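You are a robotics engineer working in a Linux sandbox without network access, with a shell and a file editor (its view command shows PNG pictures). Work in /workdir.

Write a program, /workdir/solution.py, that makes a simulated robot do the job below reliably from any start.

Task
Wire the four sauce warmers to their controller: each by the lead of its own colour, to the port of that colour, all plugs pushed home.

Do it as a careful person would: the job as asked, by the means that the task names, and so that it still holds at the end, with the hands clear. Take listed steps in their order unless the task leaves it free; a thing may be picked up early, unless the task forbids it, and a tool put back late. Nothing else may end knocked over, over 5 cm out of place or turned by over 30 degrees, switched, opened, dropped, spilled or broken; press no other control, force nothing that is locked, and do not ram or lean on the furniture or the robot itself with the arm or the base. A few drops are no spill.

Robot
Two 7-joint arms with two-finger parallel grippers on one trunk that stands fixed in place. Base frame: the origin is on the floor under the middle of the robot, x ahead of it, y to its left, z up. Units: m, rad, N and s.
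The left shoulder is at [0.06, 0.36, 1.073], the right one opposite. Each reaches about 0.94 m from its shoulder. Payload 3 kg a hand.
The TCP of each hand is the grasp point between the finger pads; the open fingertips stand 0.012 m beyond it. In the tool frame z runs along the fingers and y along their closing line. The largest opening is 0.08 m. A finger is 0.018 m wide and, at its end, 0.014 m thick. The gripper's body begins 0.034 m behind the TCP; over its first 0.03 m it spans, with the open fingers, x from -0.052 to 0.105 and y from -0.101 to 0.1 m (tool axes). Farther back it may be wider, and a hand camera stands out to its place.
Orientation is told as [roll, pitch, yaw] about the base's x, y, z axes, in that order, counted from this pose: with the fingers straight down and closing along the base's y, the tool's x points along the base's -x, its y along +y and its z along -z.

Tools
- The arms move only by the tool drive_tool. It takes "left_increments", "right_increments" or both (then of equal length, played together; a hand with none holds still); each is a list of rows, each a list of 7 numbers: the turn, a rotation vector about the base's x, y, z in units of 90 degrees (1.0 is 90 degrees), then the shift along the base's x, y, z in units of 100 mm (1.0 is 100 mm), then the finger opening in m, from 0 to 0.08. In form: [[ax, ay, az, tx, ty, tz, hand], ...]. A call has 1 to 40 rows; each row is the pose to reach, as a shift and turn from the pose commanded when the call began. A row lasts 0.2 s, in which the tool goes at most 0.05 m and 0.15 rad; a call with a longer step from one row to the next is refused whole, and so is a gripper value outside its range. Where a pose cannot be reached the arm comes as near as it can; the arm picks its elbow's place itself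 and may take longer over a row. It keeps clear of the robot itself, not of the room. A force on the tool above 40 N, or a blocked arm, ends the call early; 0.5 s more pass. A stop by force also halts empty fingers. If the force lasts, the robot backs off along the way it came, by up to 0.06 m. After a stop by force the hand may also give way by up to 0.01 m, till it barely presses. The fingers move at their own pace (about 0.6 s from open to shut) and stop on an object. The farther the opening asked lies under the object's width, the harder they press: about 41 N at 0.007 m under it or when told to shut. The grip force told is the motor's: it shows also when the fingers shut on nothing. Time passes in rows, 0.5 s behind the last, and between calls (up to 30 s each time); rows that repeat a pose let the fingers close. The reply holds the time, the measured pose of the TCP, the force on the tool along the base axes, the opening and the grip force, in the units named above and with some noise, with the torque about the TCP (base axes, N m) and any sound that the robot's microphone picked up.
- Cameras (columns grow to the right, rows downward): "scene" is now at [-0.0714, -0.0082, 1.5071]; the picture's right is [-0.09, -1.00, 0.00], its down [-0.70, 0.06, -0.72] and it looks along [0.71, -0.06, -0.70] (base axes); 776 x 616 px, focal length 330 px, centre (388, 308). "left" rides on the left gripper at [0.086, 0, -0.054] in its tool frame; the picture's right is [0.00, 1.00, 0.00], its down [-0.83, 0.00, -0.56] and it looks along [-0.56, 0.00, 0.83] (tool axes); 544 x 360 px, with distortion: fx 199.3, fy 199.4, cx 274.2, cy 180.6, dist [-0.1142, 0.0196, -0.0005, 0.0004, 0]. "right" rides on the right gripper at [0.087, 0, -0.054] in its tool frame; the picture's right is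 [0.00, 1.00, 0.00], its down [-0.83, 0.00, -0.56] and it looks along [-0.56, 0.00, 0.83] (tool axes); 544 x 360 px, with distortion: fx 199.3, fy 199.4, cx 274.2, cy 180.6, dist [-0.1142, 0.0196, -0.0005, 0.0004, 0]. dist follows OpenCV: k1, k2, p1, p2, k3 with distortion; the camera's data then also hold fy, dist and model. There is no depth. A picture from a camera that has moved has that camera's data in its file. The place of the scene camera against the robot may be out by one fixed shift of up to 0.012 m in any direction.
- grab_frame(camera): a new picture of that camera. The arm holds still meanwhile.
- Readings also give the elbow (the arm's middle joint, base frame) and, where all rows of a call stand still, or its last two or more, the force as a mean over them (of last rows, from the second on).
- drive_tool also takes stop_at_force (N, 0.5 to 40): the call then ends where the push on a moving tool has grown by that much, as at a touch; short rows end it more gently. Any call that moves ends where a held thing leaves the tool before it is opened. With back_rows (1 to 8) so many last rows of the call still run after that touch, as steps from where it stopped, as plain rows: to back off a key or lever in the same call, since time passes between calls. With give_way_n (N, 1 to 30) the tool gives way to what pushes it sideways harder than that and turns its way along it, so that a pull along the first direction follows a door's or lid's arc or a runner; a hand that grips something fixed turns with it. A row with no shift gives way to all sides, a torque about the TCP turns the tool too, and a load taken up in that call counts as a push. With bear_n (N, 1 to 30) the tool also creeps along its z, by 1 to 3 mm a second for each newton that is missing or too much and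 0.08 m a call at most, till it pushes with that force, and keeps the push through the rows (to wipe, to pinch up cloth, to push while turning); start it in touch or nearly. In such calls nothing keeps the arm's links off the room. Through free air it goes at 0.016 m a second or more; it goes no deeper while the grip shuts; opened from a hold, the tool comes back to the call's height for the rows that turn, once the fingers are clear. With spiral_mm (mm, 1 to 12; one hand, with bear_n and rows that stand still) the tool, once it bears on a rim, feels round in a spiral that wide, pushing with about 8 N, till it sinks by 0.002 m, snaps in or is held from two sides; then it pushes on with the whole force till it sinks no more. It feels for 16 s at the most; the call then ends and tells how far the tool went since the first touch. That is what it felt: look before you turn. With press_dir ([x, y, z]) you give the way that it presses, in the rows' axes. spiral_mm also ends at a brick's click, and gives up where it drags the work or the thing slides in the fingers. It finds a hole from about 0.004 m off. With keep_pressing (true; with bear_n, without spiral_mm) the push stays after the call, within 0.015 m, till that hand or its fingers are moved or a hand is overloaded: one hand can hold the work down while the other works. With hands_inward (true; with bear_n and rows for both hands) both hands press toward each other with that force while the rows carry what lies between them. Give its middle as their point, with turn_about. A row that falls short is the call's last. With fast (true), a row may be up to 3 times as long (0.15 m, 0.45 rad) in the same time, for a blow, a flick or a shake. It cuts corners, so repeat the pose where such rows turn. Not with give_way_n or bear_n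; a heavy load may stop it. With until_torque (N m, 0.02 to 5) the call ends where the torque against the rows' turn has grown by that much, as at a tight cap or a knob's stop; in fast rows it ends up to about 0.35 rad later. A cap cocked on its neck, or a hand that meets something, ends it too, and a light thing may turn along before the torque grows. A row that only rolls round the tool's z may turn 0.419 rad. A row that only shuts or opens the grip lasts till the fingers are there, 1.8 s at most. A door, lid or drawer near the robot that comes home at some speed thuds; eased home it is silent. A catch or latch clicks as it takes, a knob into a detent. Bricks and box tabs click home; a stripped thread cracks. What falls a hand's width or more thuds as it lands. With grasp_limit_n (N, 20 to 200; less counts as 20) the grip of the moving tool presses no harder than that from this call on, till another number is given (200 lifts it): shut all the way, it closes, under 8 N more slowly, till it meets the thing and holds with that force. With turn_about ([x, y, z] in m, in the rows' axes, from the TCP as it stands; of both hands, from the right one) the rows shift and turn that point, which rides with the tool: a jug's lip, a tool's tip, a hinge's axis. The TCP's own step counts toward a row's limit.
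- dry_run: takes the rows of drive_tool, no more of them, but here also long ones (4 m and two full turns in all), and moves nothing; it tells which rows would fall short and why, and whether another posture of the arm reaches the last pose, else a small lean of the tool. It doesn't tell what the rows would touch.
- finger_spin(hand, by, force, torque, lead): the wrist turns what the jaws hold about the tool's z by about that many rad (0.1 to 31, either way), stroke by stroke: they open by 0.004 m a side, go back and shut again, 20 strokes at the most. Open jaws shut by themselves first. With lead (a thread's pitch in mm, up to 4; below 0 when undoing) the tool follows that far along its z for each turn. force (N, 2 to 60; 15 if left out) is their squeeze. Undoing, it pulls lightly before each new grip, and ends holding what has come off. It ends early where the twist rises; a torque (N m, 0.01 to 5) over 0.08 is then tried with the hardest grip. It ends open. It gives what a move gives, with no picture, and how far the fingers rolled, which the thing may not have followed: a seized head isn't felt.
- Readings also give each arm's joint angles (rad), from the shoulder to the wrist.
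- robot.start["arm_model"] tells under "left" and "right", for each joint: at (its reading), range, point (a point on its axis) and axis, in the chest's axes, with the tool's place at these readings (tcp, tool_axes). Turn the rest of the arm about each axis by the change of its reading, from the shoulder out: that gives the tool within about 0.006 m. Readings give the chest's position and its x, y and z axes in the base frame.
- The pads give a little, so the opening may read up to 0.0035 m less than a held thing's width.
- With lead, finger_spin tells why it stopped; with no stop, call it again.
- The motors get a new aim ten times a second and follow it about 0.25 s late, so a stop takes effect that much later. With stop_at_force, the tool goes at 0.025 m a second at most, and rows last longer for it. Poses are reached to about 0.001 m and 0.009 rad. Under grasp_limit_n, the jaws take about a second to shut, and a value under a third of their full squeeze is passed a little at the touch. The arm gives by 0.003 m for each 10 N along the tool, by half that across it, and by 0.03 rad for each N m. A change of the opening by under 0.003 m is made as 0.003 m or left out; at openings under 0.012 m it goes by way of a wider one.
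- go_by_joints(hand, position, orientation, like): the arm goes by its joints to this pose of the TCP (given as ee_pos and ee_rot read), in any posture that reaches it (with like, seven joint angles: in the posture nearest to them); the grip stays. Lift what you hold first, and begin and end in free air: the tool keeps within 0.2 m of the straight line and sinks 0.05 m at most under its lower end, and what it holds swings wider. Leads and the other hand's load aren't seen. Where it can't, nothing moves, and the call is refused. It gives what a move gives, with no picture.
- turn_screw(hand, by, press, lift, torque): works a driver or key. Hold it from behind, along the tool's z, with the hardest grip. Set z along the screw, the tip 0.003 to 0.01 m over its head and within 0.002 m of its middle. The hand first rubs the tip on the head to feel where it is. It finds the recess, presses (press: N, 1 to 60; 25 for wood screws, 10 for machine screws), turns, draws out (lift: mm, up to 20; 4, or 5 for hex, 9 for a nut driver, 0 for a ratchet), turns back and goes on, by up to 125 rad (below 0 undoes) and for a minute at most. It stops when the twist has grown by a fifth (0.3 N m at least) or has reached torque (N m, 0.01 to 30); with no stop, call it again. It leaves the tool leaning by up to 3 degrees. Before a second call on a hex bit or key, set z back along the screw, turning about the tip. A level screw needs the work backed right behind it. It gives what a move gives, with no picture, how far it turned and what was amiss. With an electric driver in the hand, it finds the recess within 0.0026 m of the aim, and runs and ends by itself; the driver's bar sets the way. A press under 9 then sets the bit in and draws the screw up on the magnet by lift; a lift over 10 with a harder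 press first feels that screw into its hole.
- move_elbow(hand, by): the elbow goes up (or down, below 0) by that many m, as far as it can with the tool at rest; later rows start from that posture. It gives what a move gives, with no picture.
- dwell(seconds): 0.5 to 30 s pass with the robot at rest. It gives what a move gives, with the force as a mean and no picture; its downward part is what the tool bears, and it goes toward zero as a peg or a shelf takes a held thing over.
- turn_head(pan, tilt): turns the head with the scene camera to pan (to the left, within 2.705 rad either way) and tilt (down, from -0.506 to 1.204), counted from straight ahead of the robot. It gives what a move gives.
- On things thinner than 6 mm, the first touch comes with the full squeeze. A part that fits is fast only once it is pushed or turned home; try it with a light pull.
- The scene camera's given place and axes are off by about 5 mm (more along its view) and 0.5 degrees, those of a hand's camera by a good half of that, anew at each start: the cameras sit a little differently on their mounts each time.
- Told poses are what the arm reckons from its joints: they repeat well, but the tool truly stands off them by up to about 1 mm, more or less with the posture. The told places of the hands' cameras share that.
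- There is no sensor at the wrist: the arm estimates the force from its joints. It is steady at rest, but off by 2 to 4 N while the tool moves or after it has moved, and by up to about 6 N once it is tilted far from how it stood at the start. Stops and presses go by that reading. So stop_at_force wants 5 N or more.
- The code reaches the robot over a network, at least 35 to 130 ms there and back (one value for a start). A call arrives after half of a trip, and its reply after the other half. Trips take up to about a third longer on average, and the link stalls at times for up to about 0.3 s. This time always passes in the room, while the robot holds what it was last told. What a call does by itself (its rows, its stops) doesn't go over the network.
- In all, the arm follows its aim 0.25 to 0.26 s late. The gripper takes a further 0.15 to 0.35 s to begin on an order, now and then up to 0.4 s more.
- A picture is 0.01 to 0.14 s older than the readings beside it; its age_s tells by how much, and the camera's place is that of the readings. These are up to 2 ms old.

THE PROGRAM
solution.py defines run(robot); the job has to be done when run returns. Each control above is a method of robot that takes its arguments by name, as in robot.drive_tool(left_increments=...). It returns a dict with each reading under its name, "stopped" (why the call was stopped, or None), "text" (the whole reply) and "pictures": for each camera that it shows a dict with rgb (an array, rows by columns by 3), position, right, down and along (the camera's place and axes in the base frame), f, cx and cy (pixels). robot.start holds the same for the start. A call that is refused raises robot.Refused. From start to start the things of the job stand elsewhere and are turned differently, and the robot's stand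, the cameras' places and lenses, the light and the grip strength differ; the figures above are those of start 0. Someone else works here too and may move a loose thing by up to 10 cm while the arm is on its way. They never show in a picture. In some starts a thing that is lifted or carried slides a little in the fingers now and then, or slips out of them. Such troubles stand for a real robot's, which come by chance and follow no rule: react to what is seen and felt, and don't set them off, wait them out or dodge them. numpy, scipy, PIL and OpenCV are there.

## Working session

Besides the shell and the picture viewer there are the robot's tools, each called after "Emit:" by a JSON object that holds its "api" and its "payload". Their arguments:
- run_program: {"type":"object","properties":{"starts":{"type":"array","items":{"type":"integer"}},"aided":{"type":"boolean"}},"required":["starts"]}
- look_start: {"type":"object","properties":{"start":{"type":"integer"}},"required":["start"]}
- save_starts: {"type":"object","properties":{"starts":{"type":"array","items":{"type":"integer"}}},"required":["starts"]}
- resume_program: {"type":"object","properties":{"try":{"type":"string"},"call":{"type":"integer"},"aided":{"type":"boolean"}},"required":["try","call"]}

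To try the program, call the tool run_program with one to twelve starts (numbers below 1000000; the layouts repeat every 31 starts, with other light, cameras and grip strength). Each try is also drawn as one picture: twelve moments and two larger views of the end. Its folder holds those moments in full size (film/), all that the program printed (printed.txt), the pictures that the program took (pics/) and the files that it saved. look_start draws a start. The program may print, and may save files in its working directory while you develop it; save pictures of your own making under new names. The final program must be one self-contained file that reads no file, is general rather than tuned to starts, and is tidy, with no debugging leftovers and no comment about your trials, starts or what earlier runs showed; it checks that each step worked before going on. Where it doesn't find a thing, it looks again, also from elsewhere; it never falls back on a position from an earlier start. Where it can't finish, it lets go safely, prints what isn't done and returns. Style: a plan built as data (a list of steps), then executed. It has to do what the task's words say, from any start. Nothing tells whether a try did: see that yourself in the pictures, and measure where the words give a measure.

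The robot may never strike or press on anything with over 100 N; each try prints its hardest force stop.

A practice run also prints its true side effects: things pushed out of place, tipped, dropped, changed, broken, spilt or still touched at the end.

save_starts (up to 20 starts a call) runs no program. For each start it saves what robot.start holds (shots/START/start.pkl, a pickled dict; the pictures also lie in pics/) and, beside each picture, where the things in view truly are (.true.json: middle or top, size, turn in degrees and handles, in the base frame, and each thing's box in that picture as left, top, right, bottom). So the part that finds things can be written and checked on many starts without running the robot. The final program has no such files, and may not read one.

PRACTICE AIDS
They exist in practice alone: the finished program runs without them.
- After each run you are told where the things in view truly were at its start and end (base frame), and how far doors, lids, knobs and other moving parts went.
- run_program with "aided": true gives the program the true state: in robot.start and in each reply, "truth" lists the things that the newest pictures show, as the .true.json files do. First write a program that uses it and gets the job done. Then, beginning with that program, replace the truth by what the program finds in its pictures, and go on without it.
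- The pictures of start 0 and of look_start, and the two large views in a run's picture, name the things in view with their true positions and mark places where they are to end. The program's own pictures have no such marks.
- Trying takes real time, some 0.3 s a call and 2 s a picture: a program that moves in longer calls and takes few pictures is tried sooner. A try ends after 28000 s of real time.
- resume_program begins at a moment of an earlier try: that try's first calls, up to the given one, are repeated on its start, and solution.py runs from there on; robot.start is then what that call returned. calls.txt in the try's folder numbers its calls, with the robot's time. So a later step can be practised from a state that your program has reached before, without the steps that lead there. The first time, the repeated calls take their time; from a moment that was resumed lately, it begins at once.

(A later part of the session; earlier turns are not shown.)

```bash
cd /workdir/dev; sed -n 300,525p p6_job.py
```

```text
        if choice is None:
            raise Trouble("there is no room to pinch the lead")
        _, arm, pinch, index = choice
        lifted = pinch.shifted(up=TOW_HEIGHT)
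        goals = bench.tow_goals(lifted, end, beyond + TRACE_STEP * index, spots[0].colour)
        goal = next((goal for goal in goals if arm.spare_reach(goal) > 0.01), None)
        note('tow', choice[0], arm.hand, pinch, index, goal)
        if goal is None:
            raise Trouble(f"there is no room to draw the {spots[0].colour} lead out")
        self.travel(arm, pinch, FINGER_GAP)
        if not arm.touch(pinch, 0.005):
            raise Trouble("the fingers met something beside the lead")
        arm.nudge(0.0007 * UP)
        arm.grip(0.0)
        note('pinched', arm.opening, arm.pose.position * 1000)
        try:
            if not THINNEST < arm.opening < 0.0045:
                raise Trouble("the fingers didn't shut on the lead")
            arm.haul(lifted)
            arm.haul(goal)
            arm.feel(goal.at_height(pinch.position[2] + 0.004))
        finally:
            self.let_go(arm)

    def hoist(self, arm, point):
        """Peel the held lead off the table and lift it over a point till it hangs free of the others."""
        peeled = replace(arm.pose, position=self.bench.at_height(point, 0.6 * LEAD_LENGTH), roll=0.0)
        top = peeled.swung(peeled.position, [0.0, -HOIST_LEAN, 0.0]).at_height(self.bench.table_z + HOIST_HEIGHT)
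        for pose in (self.overhead(arm.pose), peeled, top):
            arm.haul(arm.within_reach(pose))
        arm.shake()
        note('hoisted', arm.pose, arm.force)

    def pass_across(self, giver, taker):
        """Turn a hoisted lead's plug upright, and let the other hand pinch the lead just under it.

        Returns the arm that holds the lead in the end.
        """
        plug = Plug(giver.hold.colour, self.bench.at_edge(0.0) + [0.08, 0.0, HOIST_HEIGHT - 0.05], taker.side * math.pi / 2)
        upright = giver.hold.pose(plug).swung(plug.origin, -math.pi / 2 * leftward(plug.yaw))
        pinch = Pose(plug.origin - PASSING_GRIP * UP, -plug.yaw, math.pi / 2)
        giver.go(giver.within_reach(Pose(giver.pose.position, upright.yaw)))
        ways = {giver: [giver.pose, upright], taker: [replace(pinch, tilt=TILT).shifted(-0.35), pinch.shifted(-0.12)]}
        if giver.hold.backward or not all(arm.can_follow(way, 0.08) for arm, way in ways.items()):
            return giver
        taker.grip(0.05)
        try:
            for arm, way in ways.items():
                for pose in way:
                    arm.go(pose, 0.025)
            for ahead in (0.0, 0.012, -0.012):
                taker.go(pinch.shifted(ahead), 0.01)
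                taker.grip(0.0)
                note('passing', taker.opening, ahead)
                if THINNEST < taker.opening < 0.0045:
                    taker.hold = Hold(plug.colour, np.array([PASSING_GRIP, 0.0, -0.007]), 0.0, least_opening=THINNEST)
                    giver.hold = None
                    giver.grip(0.04)
                    note('passed', bool(taker.look()))
                    return taker
                taker.grip(0.05)
            return giver
        finally:
            for arm in sorted(ways, key=lambda arm: arm.is_holding):
                arm.go(arm.pose.shifted(-0.1), 0.02)
                arm.go(ways[arm][0], 0.025)
                if not arm.is_holding:
                    self.park(arm)

    def lay_aside(self, arm):
        """Lower a hanging lead onto the arm's end of the table, in a bend with both plugs outward."""
        bench, side = self.bench, arm.side
        first, *others = [Pose(bench.at_place(inward, side * outward, height), side * yaw)
                          for inward, outward, height, yaw in WAITING_COURSE]
        arm.haul(arm.within_reach(first.at_height(arm.pose.position[2])))
        for pose in [first, *others]:
            arm.go(arm.within_reach(pose), 0.015)
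        self.put_down(arm, [arm], suits=lambda place: side * place.yaw > 1.2)

    def knob_way(self, arm, warmer):
        """Poses that lead a hand to a warmer's knob from its own side, clear of the other arm, and on to tip it."""
        front = Pose(self.bench.at_height(warmer.origin, 0.0), warmer.yaw)
        knob = front.shifted(POT_SETBACK, up=POT[-1][1])
        for turn, tilt in KNOB_GRIPS:
            grip = replace(knob, yaw=knob.yaw - turn * arm.side, tilt=tilt)
            above = self.overhead(grip)
            way = [arm.within_reach(replace(above, position=above.position + [-0.02, 0.1 * arm.side, 0.0])), above,
                   grip, grip.swung(front.shifted(REAR_FEET).position, TIPPING * leftward(warmer.yaw))]
            if arm.spare_reach(way[-1]) > 0.005 and arm.can_follow(way, 0.05):
                return way
        raise Trouble("the warmer's knob can't be reached")

    @contextlib.contextmanager
    def tipping(self, arm, warmer):
        """Take a warmer by its knob and lean it back on its rear feet; afterwards let it down again."""
        beside, above, grip, leaning = self.knob_way(arm, warmer)
        with contextlib.ExitStack() as undo:
            undo.callback(self.park, arm)
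            self.cross(arm, beside, KNOB_GAP)
            undo.callback(arm.go, beside)
            arm.go(above)
            undo.callback(arm.go, above, 0.01)
            self.descend(arm, grip)
            undo.callback(arm.grip, KNOB_GAP)
            arm.grip(0.0)
            note('knob', arm.pose, arm.opening)
            if abs(arm.opening - KNOB_WIDTH) > 0.003:
                raise Trouble("the fingers didn't shut on the warmer's knob")
            undo.callback(arm.follow, grip, 0.003)
            arm.go(leaning, 0.003)
            note('tipped', arm.pose, arm.force, arm.opening)
            if abs(arm.opening - KNOB_WIDTH) > 0.003:
                raise Trouble("the warmer's knob slipped out of the fingers")
            yield

    def rake(self, plug):
        """Draw a plug a little toward the robot with shut fingers."""
        pose = self.bench.rake_for(plug)
        arm = max(self.arms, key=lambda arm: arm.spare_reach(pose))
        note('rake', pose, self.bench.room([pose], 0.0))
        if self.bench.room([pose], 0.0) < 0:
            raise Trouble(f"there is no room behind the {plug.colour} plug")
        self.travel(arm, pose, 0.0)
        if arm.feel(pose, enough=0.006) > 0.006:
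            raise Trouble(f"the fingers didn't get behind the {plug.colour} plug")
        arm.feel(arm.pose.shifted(-0.035), 10.0)
        arm.go(arm.pose.shifted(0.004), 0.01)

    # -------- plugging in

    def serving(self, socket):
        """The arms that reach a socket."""
        pose = plain_hold(socket.colour).pose(self.bench.plug_at(socket))
        arms = sorted(self.arms, key=lambda arm: -arm.spare_reach(pose))
        return arms[:1] + [arm for arm in arms[1:] if arm.spare_reach(pose) > 0.015]

    def fits(self, arm, socket):
        """Whether the arm can plug in as it holds the plug now."""
        hold = arm.hold
        if hold.backward or not hold.sure or arm not in self.serving(socket):
            return False
        room, roll, _ = self.bench.approach_for(socket, hold)
        best_room, best_roll, _ = self.bench.approach_for(socket, plain_hold(hold.colour))
        return (room > min(0.002, best_room - 0.002) and abs(roll) < abs(best_roll) + 0.25
                and arm.spare_reach(hold.pose(self.bench.plug_at(socket), roll)) > 0.005)

    def line_up(self, arm, socket):
        """Bring the held plug in front of a socket, measuring both on the way. Returns the roll."""
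        bench = self.bench
        for _ in range(4):
            room, roll, gap = bench.approach_for(socket, arm.hold)
            if room < -0.004:
                raise Trouble(f"there is no room for the hand at {socket}")
            aim = bench.plug_at(socket, gap)
            pose = arm.hold.pose(aim, roll).shifted(up=0.055)
            self.carry_to(arm, pose)
            self.descend(arm, pose)
            view = arm.look().without([plug_corners(arm.hold.plug(arm.pose))])
            if not bench.update_box(socket.box, [view]):
                note('box not seen from 55')
                self.rise(arm)
                bench.update_box(socket.box, [arm.look()], around(bench.boxes[socket.box].origin, 0.13))
            elif np.linalg.norm(bench.plug_at(socket, gap).origin - aim.origin) < 0.008:
                bench.update_boxes_near(view, aim.origin)
                self.descend(arm, arm.hold.pose(bench.plug_at(socket, gap), roll))
                self.check_hold(arm, socket, roll)
                return roll
        raise Trouble(f"{socket} isn't in sight")

    def check_hold(self, arm, socket, roll):
        """See how the plug sits in the fingers now, and level it as far as there is room."""
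        bench, hold, view = self.bench, arm.hold, arm.look()
        rear, front = measure_rear(view, hold), measure_front(view, hold)
        note('slip', rear, front, arm.opening)
        if rear is None or max(abs(rear), abs(front)) > 0.007 or not arm.is_holding:
            raise Trouble(f"the {hold.colour} plug isn't properly in the fingers")
        pitch = (front - rear) / (2 * PLUG_HALF_LENGTH)
        pitch -= np.clip(pitch / 2, -0.03, 0.03)

        def room(hold):
            pose = hold.pose(bench.plug_at(socket), roll)
            return min(bench.room([pose], 2 * PLUG_HALF_WIDTH, socket), arm.spare_reach(pose), 0.003)

        arm.hold = max((hold.corrected(front, pitch, share) for share in (1.0, 0.5, 0.0)), key=room)
        note('level', pitch, hold.tilt, arm.hold.tilt)

    def twists(self, arm, hold, socket):
        """How far the hand has room to roll about the plug in a socket, one way and the other."""
        def has_room(angle):
            pose = hold.pose(self.bench.plug_at(socket), arm.pose.roll + angle)
            return self.bench.room([pose], 2 * PLUG_HALF_WIDTH, socket) > 0.0 and arm.spare_reach(pose) > 0.0

        low, high = (max([angles[0], *itertools.takewhile(has_room, angles)], key=abs)
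                     for angles in np.outer([-TWIST, TWIST], np.arange(1, 9) / 8))
        low = max(low, min(-TWIST / 2, high - TWIST))
        return low, min(high, low + TWIST)

    def push(self, arm, hold, socket, depth, firmly):
        """Work a plug into a socket from a depth, giving way sideways. Tells whether the pin went in.

        Twisted to and fro, the pin slides in under less force than would shift the box.
        """
        axes = turned("z", self.bench.plug_at(socket).yaw)
        start, idle = arm.pose.position - depth * axes[:, 0], arm.force
        twists = self.twists(arm, hold, socket)
        note('   twists', np.array(twists) * 100)
        force, stalls, since_snap = np.zeros(3), 0, 0
        self.bench.felt_home.discard(socket)
        for _ in range(24):
            at_rim = depth < 0.002
            wanted = 8.0 if at_rim and not firmly else 11.0 + 2 * stalls
            shift = axes @ [np.clip((wanted + force[0]) / STIFFNESS, 0.0, 0.002),
                            *(force[1:] - np.clip(force[1:], -2.5, 2.5)) / (2 * STIFFNESS)]
            pressing = force[0] < -4 or not at_rim
            reply = arm.twist(hold, shift, twists) if pressing else arm.nudge(shift)
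            progress = (arm.pose.position - start) @ axes[:, 0] - depth
            depth, force = depth + progress, (arm.force - idle) @ axes
            stalls = stalls + 1 if pressing and progress < 0.0004 else 0
            since_snap += "snap" in reply["text"] or since_snap > 0
            note('   push %.1f' % (depth * 1000), force, 'snap' if 'snap' in reply["text"] else '', '%.1f' % (1000 * (arm.pose.position - start)[2]))
            if reply["stopped"] or since_snap > 2 or stalls > (1 if at_rim else 3) or depth > PIN_LENGTH + 0.007:
                break
        if since_snap:
            self.bench.felt_home.add(socket)
        if not reply["stopped"]:
            arm.nudge(axes[:, 0] * min(force[0], 0.0) / STIFFNESS)
```

```bash
cd /workdir/dev; cat p5_bench.py
```

```text
# ---------------------------------------------------------------- the table

@dataclass(frozen=True)
class Socket:
    box: str
    colour: str

    def __str__(self):
        return f"the {self.colour} port" if self.box == CONTROLLER else f"the {self.colour} warmer"

    @property
    def partner(self):
        """The socket for the other end of the lead."""
        return Socket(self.colour if self.box == CONTROLLER else CONTROLLER, self.colour)


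class Bench:
    """What is known of the things on the table, and where that leaves room for a hand."""

    def __init__(self):
        self.table_z = BENCH_HEIGHT
        self.edge = None            # two points on the table's near edge
        self.boxes = {}
        self.loose = []             # plugs that lie on the table
        self.filled = set()         # sockets with a plug in them
        self.felt_home = set()      # those of them where it was felt to go home
        self.home = set()           # those where it is seen to be home
        self.views = []             # the latest ones, with the boxes masked out

    def at_height(self, point, height):
        return np.array([point[0], point[1], self.table_z + height])

    def from_edge(self, point):
        """How far a point lies in from the table's near edge."""
        right, left = self.edge
        return point[0] - np.interp(point[1], [right[1], left[1]], [right[0], left[0]])

    def at_edge(self, y):
        return self.at_height((-self.from_edge((0.0, y)), y), 0.0)

    def at_place(self, inward, left, height=0.0):
        """The point so far in from the table's edge, to the left of the controller and over the table."""
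        return self.at_edge(self.boxes[CONTROLLER].origin[1] + left) + [inward, 0.0, height]

    def from_middle(self, point):
        """How far a point lies to the left of the controller."""
        return point[1] - self.boxes[CONTROLLER].origin[1]

    def from_boxes(self, points):
        return np.min([distance_from_box(box, points) for box in self.boxes.values()], axis=0)

    def plug_at(self, socket, gap=0.0):
        """A plug in line with a socket, a gap short of being home."""
        box = self.boxes[socket.box]
        origin = box.socket(socket.colour) - heading(box.yaw) * (PLUG_HALF_LENGTH + gap)
        return Plug(socket.colour, origin, box.yaw)

    def sockets_for(self, colour):
        """A lead's two sockets. The warmer comes first if the lead lies in front of it."""
        port, warmer = Socket(CONTROLLER, colour), Socket(colour, colour)
        ways = [abs(plug.origin[1] - self.boxes[colour].origin[1]) for plug in self.plugs_of(colour)]
        return (warmer, port) if ways and sum(ways) < 0.22 * len(ways) else (port, warmer)

    def onward(self, socket):
        """The way along the table from a socket to its partner."""
        return np.array([0.0, np.sign(self.plug_at(socket.partner).origin[1] - self.plug_at(socket).origin[1]), 0.0])

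    def plugs_of(self, colour):
        return [plug for plug in self.loose if plug.colour == colour and self.from_edge(plug.origin) > -0.005]

    def plugs_for(self, socket):
        """The loose plugs for a socket. The left plug suits the left socket; that leaves no loop in the lead."""
        plugs = self.plugs_of(socket.colour)
        left = leftward(sum(wrap(plug.yaw) for plug in plugs) / 2)
        return sorted(plugs, key=lambda plug: plug.origin @ left * self.onward(socket)[1])

    def trace(self, plug, length=0.6 * LEAD_LENGTH):
        return trace_lead(self.views, plug, length, self.table_z)

    def lead_middle(self, colour):
        """How far to the left of the controller a loose lead lies on the whole."""
        shifts = grid(np.arange(0.0, 0.22, 0.002), np.arange(-0.5, 0.5, 0.004), [LEAD_RADIUS])
        seen = seen_leads(self.views, [colour], self.at_place(0.0, 0.0) + shifts) ** 4
        return np.average(shifts[:, 1], weights=seen + 1e-9)

    def standing_on(self, colour):
        """The warmer that a loose lead runs under, if any, and the most of the lead's length that may lie there."""
        plugs, places = self.plugs_of(colour), [(LEAD_LENGTH, None)]
        if all(len(self.trace(plug, LEAD_LENGTH)) * TRACE_STEP < 0.85 * LEAD_LENGTH for plug in plugs):
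            for plug, name in itertools.product(plugs, COLOURS):
                points = skirt(self.boxes[name])
                points = points[seen_leads(self.views, [colour], points) > 0.6]
                places.append((np.linalg.norm(points - plug.origin, axis=1).min(initial=LEAD_LENGTH), self.boxes[name]))
        way, warmer = min(places, key=lambda place: place[0])
        return warmer, LEAD_LENGTH - 2 * way

    def hanging_point(self, colour):
        """Where a lead runs over the table's edge to a plug that hangs there; None if it doesn't."""
        points = np.array([self.at_place(0.01, left, LEAD_RADIUS) for left in np.arange(-TABLE_END, TABLE_END, 0.001)])
        points = points[seen_leads(self.views, [colour], points) > 0.6]
        crosses_once = len(points) and np.ptp(points[:, 1]) < 0.04
        return points.mean(0) if crosses_once and len(self.plugs_of(colour)) < self.loose_count(colour) else None

    def apron(self, socket):
        """Points on the table under a plugged-in plug and the part of its lead that stands in the air."""
        plug = self.plug_at(socket)
        return self.at_height(plug.origin, PLUG_HALF_WIDTH) - np.outer(np.linspace(0, APRON, 9), heading(plug.yaw))

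    def course(self, socket, plug):
        """Points along which the lead will roughly lie once this plug is in the socket."""
        apron = self.apron(socket)
        return np.vstack([apron, np.linspace(apron[-1], plug.origin - 0.18 * heading(plug.yaw), 25)])

    def in_the_way(self, socket, plug, other):
        """Whether another plug would be covered or pushed off the table if this one went into the socket."""
        apron = self.apron(socket)
        if other.colour != plug.colour:
            return distance_from_plug(other, apron).min() < 0.015
        if self.from_edge(plug.origin) < min(EDGE_MARGIN, self.from_edge(other.origin)):
            return False
        left_behind = (apron[-1] - other.origin) @ heading(plug.yaw) > 0.06 and math.cos(other.yaw - plug.yaw) > 0
        return (left_behind or distance_from_plug(other, self.course(socket, plug)).min() < 0.025
                or self.from_edge(other.origin) < EDGE_MARGIN)

    def loose_count(self, colour):
        return 2 - sum(socket.colour == colour for socket in self.filled)

    def others(self, plug):
        return [other for other in self.loose
                if other.colour != plug.colour or np.linalg.norm(other.origin - plug.origin) > 0.012]

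    # -------- taking in pictures

    def table_only(self, view):
        """The view without the boxes and the plugs that stick in them."""
        solids = [part for box in self.boxes.values() for part in box_outlines(box)]
        return view.without(solids + [plug_corners(self.plug_at(socket)) for socket in self.filled])

    def update_box(self, name, views, area=None, tolerance=0.0):
        """Find a box again where it was, else in the area. Tells whether it was seen.

        A place that is known is kept unless the new one differs by more than the tolerance.
        """
        known = self.boxes.get(name)
        neighbours = [box for other, box in self.boxes.items() if other != name]

        def is_clear(points):
            return all(distance_from_box(other, points).min() > 0 for other in neighbours)

        def is_in_sight(box):
            return any(is_clear(np.linspace(view.camera[:3, 3], box.origin, 100)) for view in views)

        if known and not is_in_sight(known):
            return False
        found = self.refit(known, views) if known else []
        if area and not found:
            found = [box for box in find_boxes(views, name, area, self.table_z)
                     if is_clear(footprint(box)) and is_in_sight(box)]
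        if found and not known:
            self.boxes[name] = found[0]
        elif found and np.linalg.norm(footprint(found[0])[:5] - footprint(known)[:5], axis=1).max() > tolerance:
            note('box', name, known, '->', found[0])
            self.boxes[name] = replace(found[0], colours=known.colours)
        return bool(found)

    def refit(self, box, views):
        """The box where it was, or pushed a little back, if the views show it there."""
        for back in (0.0, 0.007, 0.014):
            origin = self.at_height(box.origin + back * heading(box.yaw), SOCKET_HEIGHT)
            fitted, agreeing = fit_box(views, replace(box, origin=origin), height_doubt=0.001)
            if agreeing > 0.5:
                return [fitted]
        return []

    def find_loose(self, views, colour, area):
        plugs = find_plugs(views, colour, area, self.table_z) if self.loose_count(colour) else []
        return [plug for plug in plugs if self.from_boxes(plug.origin) > 0.002][:self.loose_count(colour)]

    def update_plugs(self, views):
        """Find all loose plugs in front of the boxes."""
        self.views = [self.table_only(view) for view in views]
        middle = self.boxes[CONTROLLER].origin[1]
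        area = (min(point[0] for point in self.edge) - 0.01, max(box.origin[0] for box in self.boxes.values()) + 0.03,
                middle - TABLE_END - 0.03, middle + TABLE_END + 0.03)
        self.loose = [plug for colour in COLOURS for plug in self.find_loose(self.views, colour, area)]

    def update_boxes_near(self, view, point):
        for name, box in list(self.boxes.items()):
            if distance_from_box(box, point) < 0.16:
                self.update_box(name, [view], tolerance=0.003)

    def update_near(self, view, point):
        """Take in a close view of the things round a point."""
        self.update_boxes_near(view, point)
        view = self.table_only(view)
        self.views.append(view)
        self.loose = [plug for plug in self.loose if np.linalg.norm(plug.origin - point) > 0.085]
        for colour in COLOURS:
            for plug in self.find_loose([view], colour, around(point, 0.1)):
                self.loose = self.others(plug) + [plug]

    # -------- room and clutter

    def room(self, poses, opening, apart_from=None):
        """The least distance of the hand from the boxes and from the plugs that stick in them."""
        points = hand_at(poses, opening)
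        gaps = [distance_from_box(box, points).min() for box in self.boxes.values()
                if min(np.linalg.norm(box.origin - pose.position) for pose in poses) < 0.35]
        gaps += [distance_from_plug(self.plug_at(socket, way), points + sag * UP).min()
                 for socket in self.filled - {apart_from} for way, sag in ((0.0, 0.0), (0.035, 0.008))]
        return min([points[:, :len(HAND_POINTS), 2].min() - self.table_z - 0.003, *gaps])

    def room_from_loose(self, poses, opening, plug):
        """The least distance of the hand from the loose plugs other than this one."""
        points = hand_at(poses, opening).reshape(-1, 3)
        return min((distance_from_plug(other, points).min() for other in self.others(plug)), default=1.0)

    def covered(self, place, xs, ys, height, colours=tuple(COLOURS), views=None):
        """The share of a patch that leads cover. It is given in the frame of a plug or a spot."""
        points = carry(frame(turned("z", place.yaw), self.at_height(place.origin, height)), grid(xs, ys, [0.0]))
        return seen_leads(views or self.views, colours, points).mean()

    def finger_clutter(self, plug, grasp, views=None):
        """How far leads cover the table under the left and the right finger and on their way in."""
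        spot = Plug(plug.colour, plug.origin + grasp.along * heading(plug.yaw), plug.yaw + grasp.turn)
        xs, ys = np.linspace(-0.01, 0.01, 9), np.linspace(0.008, grasp.opening / 2 + 0.015, 9)
        return [self.covered(spot, xs, side * ys, LEAD_RADIUS, views=views) for side in (1, -1)]

    # -------- choosing how to take hold

    def grasps_for(self, plug, penalties):
        """The ways of taking a plug that leave room for the hand, as (cost, grasp)."""
        views = [self.views[-1].without([plug_body(plug)])]
        foreign = [colour for colour in COLOURS if colour != plug.colour]
        width = np.linspace(-0.005, 0.005, 5)
        options = []
        for along, turn in grid([0.0, -0.005, -0.01, 0.005, 0.01], GRASP_TURNS):
            beside = self.finger_clutter(plug, Grasp(along, turn), views)
            across = self.covered(plug, np.linspace(along - 0.01, PLUG_TIP, 15), width,
                                  2 * PLUG_HALF_WIDTH + LEAD_RADIUS, foreign, self.views[-1:])
            cost = 35 * abs(along) + 0.6 * (along > 0) + 25 * across
            options += [(cost + 10 * sum(beside), Grasp(along, turn)),
                        (cost + 0.2 + sum(beside) + 2 * min(beside), Grasp(along, turn, clearance=0.005))]
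        for entry, turn in grid(GRASP_ENTRIES, [0.0, math.pi]):
            clutter = (sum(self.finger_clutter(plug, Grasp(entry, turn), views))
                       + self.covered(plug, entry + np.linspace(-0.01, 0.01, 9), width, LEAD_RADIUS, foreign, views))
            options.append((1.5 + 10 * abs(entry) + 6 * clutter, Grasp(0.0, turn, entry=entry)))
        options = [(cost + penalties[grasp.kind] + abs(math.sin(grasp.turn)) + grasp.backward * (0.3 if grasp.entry else 1)
                    + (TILT - tilt) + 1.5 * abs(roll), replace(grasp, tilt=tilt, roll=roll))
                   for cost, grasp in options for tilt, roll in GRASP_LEANS]
        return self.with_room(plug, options)

    def with_room(self, plug, options):
        """The cheaper of these grasps that leave room for the hand; little room costs more."""
        kept, best = [], math.inf
        for cost, grasp in sorted(options, key=lambda option: option[0]):
            if cost > best + 1.5:
                break
            if grasp.reach > 0.0155:
                continue
            poses = [grasp.pose(plug), grasp.entry_pose(plug)] if grasp.entry else [grasp.pose(plug)]
            room = min(self.room(poses, grasp.opening), self.room_from_loose(poses, grasp.opening, plug) + 0.002)
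            if room > 0.002:
                kept.append((cost + 150 * max(0.0, 0.006 - room), grasp))
                best = min(best, kept[-1][0])
        return kept

    def pinches_for(self, spots):
        """The ways of pinching a lead, best close behind its plug, as (cost, pose, index of the spot)."""
        options = []
        for index, spot in list(enumerate(spots))[3:-2:2]:
            if self.from_edge(spot.origin) > 0.012:
                grasps = [Grasp(0.0, turn, 0.0, 0.0, -0.001) for turn in GRASP_TURNS]
                costs = [abs(math.sin(grasp.turn)) + 0.2 * abs(wrap(spot.yaw + grasp.turn)) + 0.03 * abs(index - 6)
                         + 15 * sum(self.finger_clutter(spot, grasp)) for grasp in grasps]
                lying = replace(spot, colour=None, origin=self.at_height(spot.origin, PLUG_HALF_WIDTH))
                options += [(cost, grasp.pose(lying), index) for cost, grasp in self.with_room(lying, zip(costs, grasps))]
        return options

    def rake_for(self, plug):
        """Where shut fingers come down behind a plug to draw it into the open."""
        box = min(self.boxes.values(), key=lambda box: distance_from_box(box, plug.origin))
        fingers, options = finger_points(0.0), []
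        for turn, along, tilt, roll in grid([0.0, 0.25, -0.25, 0.5, -0.5], [-0.011, -0.02, 0.0],
                                            [TILT, 0.38], [0.0, 0.17, -0.17, 0.34, -0.34]):
            pose = Pose(plug.origin + along * heading(plug.yaw), box.yaw + turn, tilt, roll)
            pose = pose.shifted(0.01, up=self.table_z + 0.003 - carry(pose.place, fingers)[:, 2].min())
            while distance_from_plug(plug, carry(pose.place, fingers)).min() < 0.0025:
                pose = pose.shifted(0.001)
            room = min(self.room([pose], 0.0), self.room_from_loose([pose], 0.0, plug) + 0.002)
            slant = abs(math.cos(plug.yaw - pose.yaw))
            cost = (0.4 * abs(turn) + 0.7 * slant + 15 * abs(along + 0.011) + 2 * (tilt - TILT) + abs(roll)
                    + 200 * max(0.0, 0.004 - room))
            options.append((cost, pose))
        return min(options, key=lambda option: option[0])[1]

    # -------- choosing where to go

    def exposure(self, plug, course=()):
        """How badly a plug would lie: near the edge, the boxes, other plugs, or leads that stand in the air."""
        leads = np.vstack([np.zeros((1, 3)), *course, *(self.apron(socket) for socket in self.filled)])
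        track = plug.origin - np.outer([0.0, 0.04, 0.08], heading(plug.yaw))
        from_plugs = min((distance_from_plug(other, track).min() for other in self.loose), default=1.0)
        return (2 * max(0.0, 0.095 - self.from_edge(plug.origin)) + 2 * max(0.0, 0.07 - self.from_boxes(plug.origin))
                + 4 * max(0.0, 0.04 - from_plugs) + 8 * max(0.0, 0.035 - distance_from_plug(plug, leads).min()))

    def clutter(self, plug):
        """How far leads cover the table under and beside a place for a plug."""
        xs = np.linspace(-0.024, 0.024, 13)
        return (self.covered(plug, xs, np.linspace(-0.008, 0.008, 5), LEAD_RADIUS)
                + self.covered(plug, xs, np.linspace(-0.03, 0.03, 16), LEAD_RADIUS))

    def free_places(self, plug, suits, course=()):
        """Places to move a plug to that suit the caller, the best first. Going pin first is best."""
        def effort(place):
            shift = (place.origin - plug.origin) * [1, 1, 0]
            return (0.6 * np.linalg.norm(shift) + max(0.0, -shift @ heading(plug.yaw))
                    + 0.03 * abs(wrap(place.yaw - plug.yaw)))

        def is_open(place):
            beside_the_boxes = abs(self.from_middle(place.origin)) > TABLE_END - 0.12
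            return beside_the_boxes or place.origin[0] < self.boxes[CONTROLLER].origin[0] - 0.055

        corner = [max(point[0] for point in self.edge), self.boxes[CONTROLLER].origin[1]]
        places = [Plug(plug.colour, self.at_height(corner + spot[:2], PLUG_HALF_WIDTH), spot[2])
                  for spot in grid(np.arange(0.045, 0.23, 0.013), np.linspace(-0.66, 0.66, 89), np.linspace(-1.5, 1.5, 7))]
        places = (place for place in sorted(places, key=effort) if is_open(place) and suits(place))
        costs = [(effort(place) + self.exposure(place, course), place) for place in itertools.islice(places, 2000)]
        likely = sorted(costs, key=lambda pair: pair[0])[:500]
        return [place for _, place in sorted(likely, key=lambda pair: pair[0] + self.clutter(pair[1]))]

    def tow_goals(self, pose, end, trailing, colour):
        """Poses to draw a pinched lead to, the best first. A length of it trails toward a point."""
        anchors = [self.plug_at(socket).origin for socket in self.filled if socket.colour == colour]
        goals = []
        for way, angle in grid([0.05, 0.08, 0.12, 0.16, 0.21], np.arange(24) * math.pi / 12):
            goal = replace(pose, position=pose.position + way * heading(angle))
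            back = (end - goal.position) * [1, 1, 0]
            drawn = np.linalg.norm(back) - trailing
            plug = Plug(colour, self.at_height(end - drawn * back / np.linalg.norm(back), PLUG_HALF_WIDTH),
                        math.atan2(back[1], back[0]))
            if (self.from_edge(goal.position) > 0.02 and self.room(pose.steps_to(goal, 0.03), FINGER_GAP) > 0.002
                    and all(np.linalg.norm(goal.position - anchor) < LEAD_LENGTH - trailing - 0.02 for anchor in anchors)):
                cost = self.exposure(plug) + self.clutter(plug) if drawn > 0.035 else 2 - 5 * drawn
                goals.append((cost + 0.3 * way, goal))
        return [goal for _, goal in sorted(goals, key=lambda goal: goal[0])]

    def approach_for(self, socket, hold):
        """The best way in at a socket, as (room, roll about the plug, gap to come down at)."""
        options = []
        for roll, gap in grid(np.linspace(-0.6, 0.6, 13), [0.024, 0.016]):
            last, first = (hold.pose(self.plug_at(socket, way), roll) for way in (0.0, gap))
            room = self.room([last, first, first.shifted(up=0.025), first.shifted(up=0.055)], 2 * PLUG_HALF_WIDTH, socket)
            options.append((abs(roll) - 10 * gap + 200 * max(0.0, 0.003 - room), room, roll, gap))
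        return min(options)[1:]
```

```bash
cd /workdir/dev; cat p0_head.py p2_plugs.py
```

```text
"""Wire four sauce warmers to their controller, each by the lead of its own colour.

The hand cameras are first calibrated on the robot's own fingertips. The boxes and
plugs are then found by fitting their shapes to the pictures. The plan is a list of
steps: move two leads out of the way, free any lead that runs under a warmer, wire
one lead after the other, and look at every socket once more.
"""
import collections
import contextlib
import copy
import functools
import itertools
import math
from dataclasses import dataclass, field, replace

import cv2
import numpy as np
from scipy.optimize import least_squares
from scipy.spatial.transform import Rotation

HANDS = ("left", "right")
SIDE = {"left": 1, "right": -1}
UP = np.array([0.0, 0.0, 1.0])
CONTROLLER = "controller"      # the warmers go by their colours

# Sizes of the things, in metres.
BENCH_HEIGHT = 0.74            # first guess for the search; then measured by touch
SOCKET_HEIGHT = 0.0342         # over the table
BASE_HEIGHT = 0.062            # of the controller, and of a warmer without its pot
WARMER_SIZE = 0.13, 0.115      # depth and width
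CONTROLLER_SIZE = 0.12, 0.2
POT_SETBACK = 0.077            # of the pot's axis behind the warmer's front
POT = (0.043, 0.12), (0.012, 0.137)   # radius and top of the pot and of its knob
KNOB_WIDTH = 0.02
REAR_FEET = 0.118              # behind the warmer's front
PORT_PITCH = 0.0444
PLUG_HALF_WIDTH = 0.0065
PLUG_HALF_LENGTH = 0.0135      # of the square body
PLUG_TIP = 0.0235              # from the middle of the body
PLUG_TAIL = 0.0245
PLUG_ROUNDING = 0.002
PIN_LENGTH = PLUG_TIP - PLUG_HALF_LENGTH
LEAD_LENGTH = 0.51
LEAD_RADIUS = 0.002
FINE_STEP = 0.00025            # between the points at which a held plug is measured
TRACE_STEP = 0.004             # between the spots at which a lead is traced
EDGE_MARGIN = 0.03             # a plug nearer to the table's edge isn't safe from falling
TABLE_END = 0.68               # how far to either side of the controller the table is used
ASIDE = 0.36                   # a plug farther out than this is clear of the leads being wired
APRON = 0.085                  # how far behind a plugged-in plug its lead comes down to the table

# The hand.
FINGERTIP = 0.012              # beyond the TCP
FINGER_GAP = 0.022             # opening that goes round a plug
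THINNEST = 0.001               # fingers that shut farther than this hold nothing, not even a lead
KNOB_GAP = 0.035               # and round a pot's knob
SHOULDER = np.array([0.06, 0.36, 1.073])
EASY_YAW = -0.87               # of the left hand, with its wrist in the middle of its range
TILT = 0.3                     # at work; keeps the gripper's body back from the pots
TWIST = 0.28                   # from one end of a stroke to the other, in working a plug in
STIFFNESS = 3500.0             # of the arm, in newtons a metre
TRAVEL_HEIGHT = 0.17           # of the TCP over the table; clears the pots
HOIST_HEIGHT = 0.7             # a lead held by one plug hangs clear of the table
HOIST_LEAN = 0.45              # of the fingers ahead, so that the hand reaches over the table up there
PASSING_GRIP = 0.045           # how far under a plug the other hand takes its lead
TIPPING = 0.15                 # lean of a warmer that lets a lead out from under its front feet
TOW_HEIGHT = 0.015             # by which a pinched lead is lifted
CARRY_HEIGHTS = 0.098, 0.115, 0.135, TRAVEL_HEIGHT   # the lower, the less the rest of the lead stirs

# The way of the hand in laying a lead aside: in from the edge, out from the middle, height, yaw.
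WAITING_COURSE = ((0.08, 0.57, 0.55, -1.57), (0.08, 0.46, 0.44, -1.57), (0.11, 0.42, 0.38, -0.52),
                  (0.15, 0.42, 0.33, 0.52), (0.18, 0.46, 0.27, 1.57), (0.18, 0.62, 0.12, 1.57))

# Turns of the hand against a plug, and its leans as (tilt, roll), that a grasp may have.
GRASP_TURNS = [spin + turn for spin in (0.0, math.pi) for turn in (0.0, 0.22, -0.22, 0.45, -0.45)]
GRASP_LEANS = [(tilt, roll) for tilt in (TILT, 0.15, 0.0) for roll in (0.0, 0.12, -0.12, 0.23, -0.23, 0.33, -0.33)]

# Turns of the hand toward the robot's middle, and its tilts, with which it may take a warmer's knob.
KNOB_GRIPS = (0.0, 0.2), (0.6, 0.3), (1.2, 0.3), (0.0, 0.4), (0.0, 0.6)

# Where along a covered plug the open fingers may come down, to slide up to its body from there.
GRASP_ENTRIES = -0.024, -0.034, -0.046, 0.036, 0.048

# Shifts of the places from which the hands look over the table: ahead, outward, up.
VANTAGE_SHIFTS = (0.0, 0.0, 0.0), (0.02, 0.2, 0.0), (-0.05, 0.09, -0.04), (0.04, -0.07, -0.05)

# Colours as (log red/green, log green/blue).
WOOD = np.array([0.18, 0.27])
COLOURS = {
    "green": np.array([-0.50, 0.42]),
    "blue": np.array([-0.37, -0.50]),
    "yellow": np.array([0.32, 1.15]),
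    "red": np.array([1.00, 0.20]),
}


# ---------------------------------------------------------------- geometry

def heading(yaw):
    return np.array([math.cos(yaw), math.sin(yaw), 0.0])


def leftward(yaw):
    return heading(yaw + math.pi / 2)


def wrap(angle):
    return (angle + math.pi) % (2 * math.pi) - math.pi


def turned(order, angles):
    return Rotation.from_euler(order, angles).as_matrix()


def frame(axes, origin):
    matrix = np.eye(4)
    matrix[:3, :3], matrix[:3, 3] = axes, origin
    return matrix


def carry(matrix, points):
    """Points given in a frame, as seen from outside it."""
    return np.asarray(points) @ matrix[:3, :3].T + matrix[:3, 3]


def grid(*axes):
    return np.array(list(itertools.product(*axes)), float)


def ramp(values, low, high):
    return np.clip((values - low) / (high - low), 0.0, 1.0)


FINGERS_DOWN = np.diag([-1.0, 1.0, -1.0])


def told_tool(readings, hand):
    """The tool's frame from a set of readings."""
    axes = turned("xyz", readings[hand + "_ee_rot"]) @ FINGERS_DOWN
    return frame(axes, readings[hand + "_ee_pos"])




# ---------------------------------------------------------------- plugs

@dataclass
class Plug:
    """A plug. Its origin is the middle of its body; x points along the pin."""
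    colour: str
    origin: np.ndarray
    yaw: float
    pitch: float = 0.0

    @property
    def place(self):
        return place_of([*self.origin, self.yaw, self.pitch])


def plug_outline(view, place, colour):
    """Those edges of a plug's rounded body that bound it in a view."""
    half = np.array([PLUG_HALF_LENGTH, PLUG_HALF_WIDTH, PLUG_HALF_WIDTH]) - PLUG_ROUNDING
    camera = carry(np.linalg.inv(place), view.camera[:3, 3])
    lead = grid(np.linspace(-0.04, -PLUG_HALF_LENGTH, 14), [0], [0]) - camera
    edges = Edges()
    for axis, signs in itertools.product(range(3), grid([1, -1], [1, -1])):
        corner = np.insert(signs, axis, 0)
        if np.sum((corner * camera > half)[corner != 0]) != 1:
            continue
        along = np.eye(3)[axis]
        for share in np.linspace(-0.9, 0.9, 9 if axis == 0 else 5):
            point = half * (corner + share * along)
            ray = (point - camera) / np.linalg.norm(point - camera)
            out = np.cross(along, ray)
            out *= np.sign(out @ corner) / np.linalg.norm(out)
            if np.linalg.norm(np.cross(lead, ray), axis=1).min() > 0.0022:
                edges.add(point + PLUG_ROUNDING * out, along, -out, colour)
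    return edges


def fit_plug(views, plug, doubt, reaches=(4, 3, 2), masked=True):
    """Refine a plug on its outline. Returns it and the share of the outline that agrees."""
    state, agreeing = fit_edges(views, lambda view, place: plug_outline(view, place, plug.colour),
                                [*plug.origin, plug.yaw, plug.pitch], doubt, reaches, 18, masked)
    return Plug(plug.colour, state[:3], *state[3:]), agreeing


def plug_pattern(colour):
    """A body of the colour, wider than a lead, with the lead going on at one end only."""
    def points(xs, ys):
        return colour, grid(xs, ys, [PLUG_HALF_WIDTH])

    body = [points([-0.01, -0.003, 0.003, 0.01], [y]) for y in (-0.0045, 0.0, 0.0045)]
    beside = colour, grid([-0.02, -0.007, 0.007, 0.02], [-0.014, 0.014], [PLUG_HALF_WIDTH])

    def score(right, middle, left, off_body, tail, nose):
        filled = np.minimum(np.minimum(right, left), middle)
        return filled * (0.8 + 0.4 * (tail - nose)) - 0.6 * off_body

    return body + [beside, points([-0.019, -0.023, -0.027], [0.0]), points([0.019, 0.023, 0.027], [0.0])], score


def lead_end(view, plug):
    """Above zero where the picture shows the lead at the plug's tail, below where at its pin."""
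    shown = []
    for way in (-1, 1):
        fan = grid(way * np.array([0.020, 0.023, 0.026, 0.030, 0.035, 0.04]), np.linspace(-1, 1, 7), [0.0])
        fan[:, 1] *= 0.35 * (np.abs(fan[:, 0]) - 0.016)
        fan[:, 2] = -0.1 * (np.abs(fan[:, 0]) - 0.02)
        value, _ = view.look_up(plug.colour + " lead", carry(plug.place, fan))
        shown.append(value.reshape(-1, 7).max(1).mean())
    return shown[0] - shown[1]


def find_plugs(views, colour, area, table_z):
    """The plugs of a colour that lie on the table in an area, the surest first."""
    groups, score = plug_pattern(colour)
    matches = match_on_table(views, groups, score, area, 0.002, np.radians(np.arange(0, 360, 15)), table_z)
    fits = []
    for match, place, yaw in peaks(*matches, 0.008, 0.4, 8):
        rough = Plug(colour, place + PLUG_HALF_WIDTH * UP, yaw)
        seeing = [view for view in views if view.look_up(colour, rough.origin[None])[1][0]]
        if seeing:
            view = min(seeing, key=lambda view: np.linalg.norm(view.camera[:3, 3] - place))
            plug, agreeing = fit_plug([view], rough, [0.005, 0.005, 0.0003, 0.3, 0.01])
            if lead_end(view, plug) < 0:
                plug = replace(plug, yaw=wrap(plug.yaw + math.pi))
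            if agreeing > 0.5:
                fits.append((match + agreeing, plug))
    found = []
    for _, plug in sorted(fits, key=lambda fit: -fit[0]):
        if all(distance_from_plug(other, plug.origin) > 0.004 for other in found):
            found.append(plug)
    return found


def measure_rear(view, hold):
    """How much higher than thought a held plug's rear is; None if it isn't seen there.

    The rear is wide down to its lower edge, and the lead below it is thin.
    """
    view = view.seen_from(Pose(np.zeros(3), 0.0, hold.tilt).place)
    heights = np.arange(0.016, -0.02, -FINE_STEP)
    rear = grid([-PLUG_HALF_LENGTH], np.arange(-0.009, 0.0091, 0.0005), heights) + hold.offset
    width = 0.0005 * view.look_up(hold.colour, rear)[0].reshape(-1, len(heights)).sum(0)
    body = ramp(width, 0.0075, 0.0115)
    score, row = max((body[row - 24:row].mean() - 0.5 * body[row:row + 12].mean(), row)
                     for row in range(24, len(heights) - 12))
    edge = heights[row - 8] - FINE_STEP * body[row - 8:row + 8].sum()
    return edge + PLUG_HALF_WIDTH - PLUG_ROUNDING if score > 0.7 else None


def measure_front(view, hold):
    """The same for its front, whose upper edge shows against the grey plate round a socket."""
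    view = view.seen_from(Pose(np.zeros(3), 0.0, hold.tilt).place)
    heights = np.arange(-0.004, 0.018, FINE_STEP)
    front = grid([PLUG_HALF_LENGTH], np.linspace(-0.004, 0.004, 9), heights) + hold.offset
    tint = (view.chroma @ COLOURS[hold.colour] / np.linalg.norm(COLOURS[hold.colour])).astype(np.float32)
    tint = sample(tint, view.project(front)).reshape(-1, len(heights)).mean(0)
    _, row = max((tint[row - 8:row].mean() - 2.5 * tint[row:row + 8].mean(), row) for row in range(8, len(heights) - 8))
    return heights[row] - PLUG_HALF_WIDTH - 0.0015


def measure_seat(views, box, colour):
    """How far the plug of a colour stands out of its socket on a box; None if there is none."""
    views = [view.seen_from(np.linalg.inv(box.place) @ view.tool) for view in views]
    y = box.offsets()[box.colours.index(colour)]
    fits = [fit_plug(views, Plug(colour, np.array([-PLUG_HALF_LENGTH - gap, y, 0.0]), 0.0),
                     [0.003, 0.0007, 0.0003, 0.04, 0.04], (3, 2)) for gap in (0.0, 0.004, 0.008)]
    plug, agreeing = max(fits, key=lambda fit: fit[1])
    return -plug.origin[0] - PLUG_HALF_LENGTH if agreeing > 0.5 else None


def seen_leads(views, colours, points):
    """How plainly the nearest view shows a lead of these colours at each point, 0 to 1."""
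    shown = np.zeros(points.shape[:-1])
    middle = points.reshape(-1, 3).mean(0)
    for view in sorted(views, key=lambda view: -np.linalg.norm(view.camera[:3, 3] - middle)):
        pixels = view.project(points)
        value = np.max([sample(view.maps[colour + " lead"], pixels) for colour in colours], axis=0)
        shown = np.where(sample(view.clear, pixels) > 0.99, value, shown)
    return shown


def trace_lead(views, plug, length, table_z):
    """Follow a lead from a plug's tail. Returns spots on it, each heading back to the plug."""
    ahead = np.arange(0.002, 0.03, 0.002)
    point = plug.origin - PLUG_TAIL * heading(plug.yaw)
    yaw, spots, lost = plug.yaw, [], 0
    while len(spots) * TRACE_STEP < length and lost < 7:
        point[2] = max(table_z + LEAD_RADIUS, point[2] - 0.35 * TRACE_STEP)
        turns, bends = grid(np.linspace(-0.4, 0.4, 9), np.linspace(-36, 36, 9)).T
        yaws = yaw + turns[:, None] + bends[:, None] * ahead
        arcs = point - 0.002 * np.cumsum(np.stack([np.cos(yaws), np.sin(yaws), 0 * yaws], -1), axis=1)
        shown = seen_leads(views, [plug.colour], arcs)
        best = np.argmax(shown.mean(1) - 0.25 * np.abs(turns) - 0.002 * np.abs(bends))
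        point, yaw = arcs[best, 1], yaws[best, 1]
        lost = 0 if shown[best, 1] > 0.3 else lost + 1
        spots.append(Plug(plug.colour, point.copy(), yaw))
    return spots[:len(spots) - lost]


def find_table_edge(views, table_z):
    """Two points on the near edge of the table, which is lighter than the floor."""
    def contrast(ends):
        line = np.linspace([ends[0], -0.35, table_z], [ends[1], 0.35, table_z], 60)
        steps = []
        for view in views:
            (top, on), (floor, off) = (view.look_up("light", line + [x, 0, 0]) for x in (0.004, -0.004))
            steps.extend(np.clip(top - floor, -0.3, 0.3)[on & off])
        return np.sum(steps)

    guesses = grid(np.arange(0.42, 0.62, 0.004), np.arange(-0.04, 0.041, 0.005)) @ [[1, 1], [-1, 1]]
    right, left = max(guesses, key=contrast)
    return np.array([right, -0.35, table_z]), np.array([left, 0.35, table_z])
```

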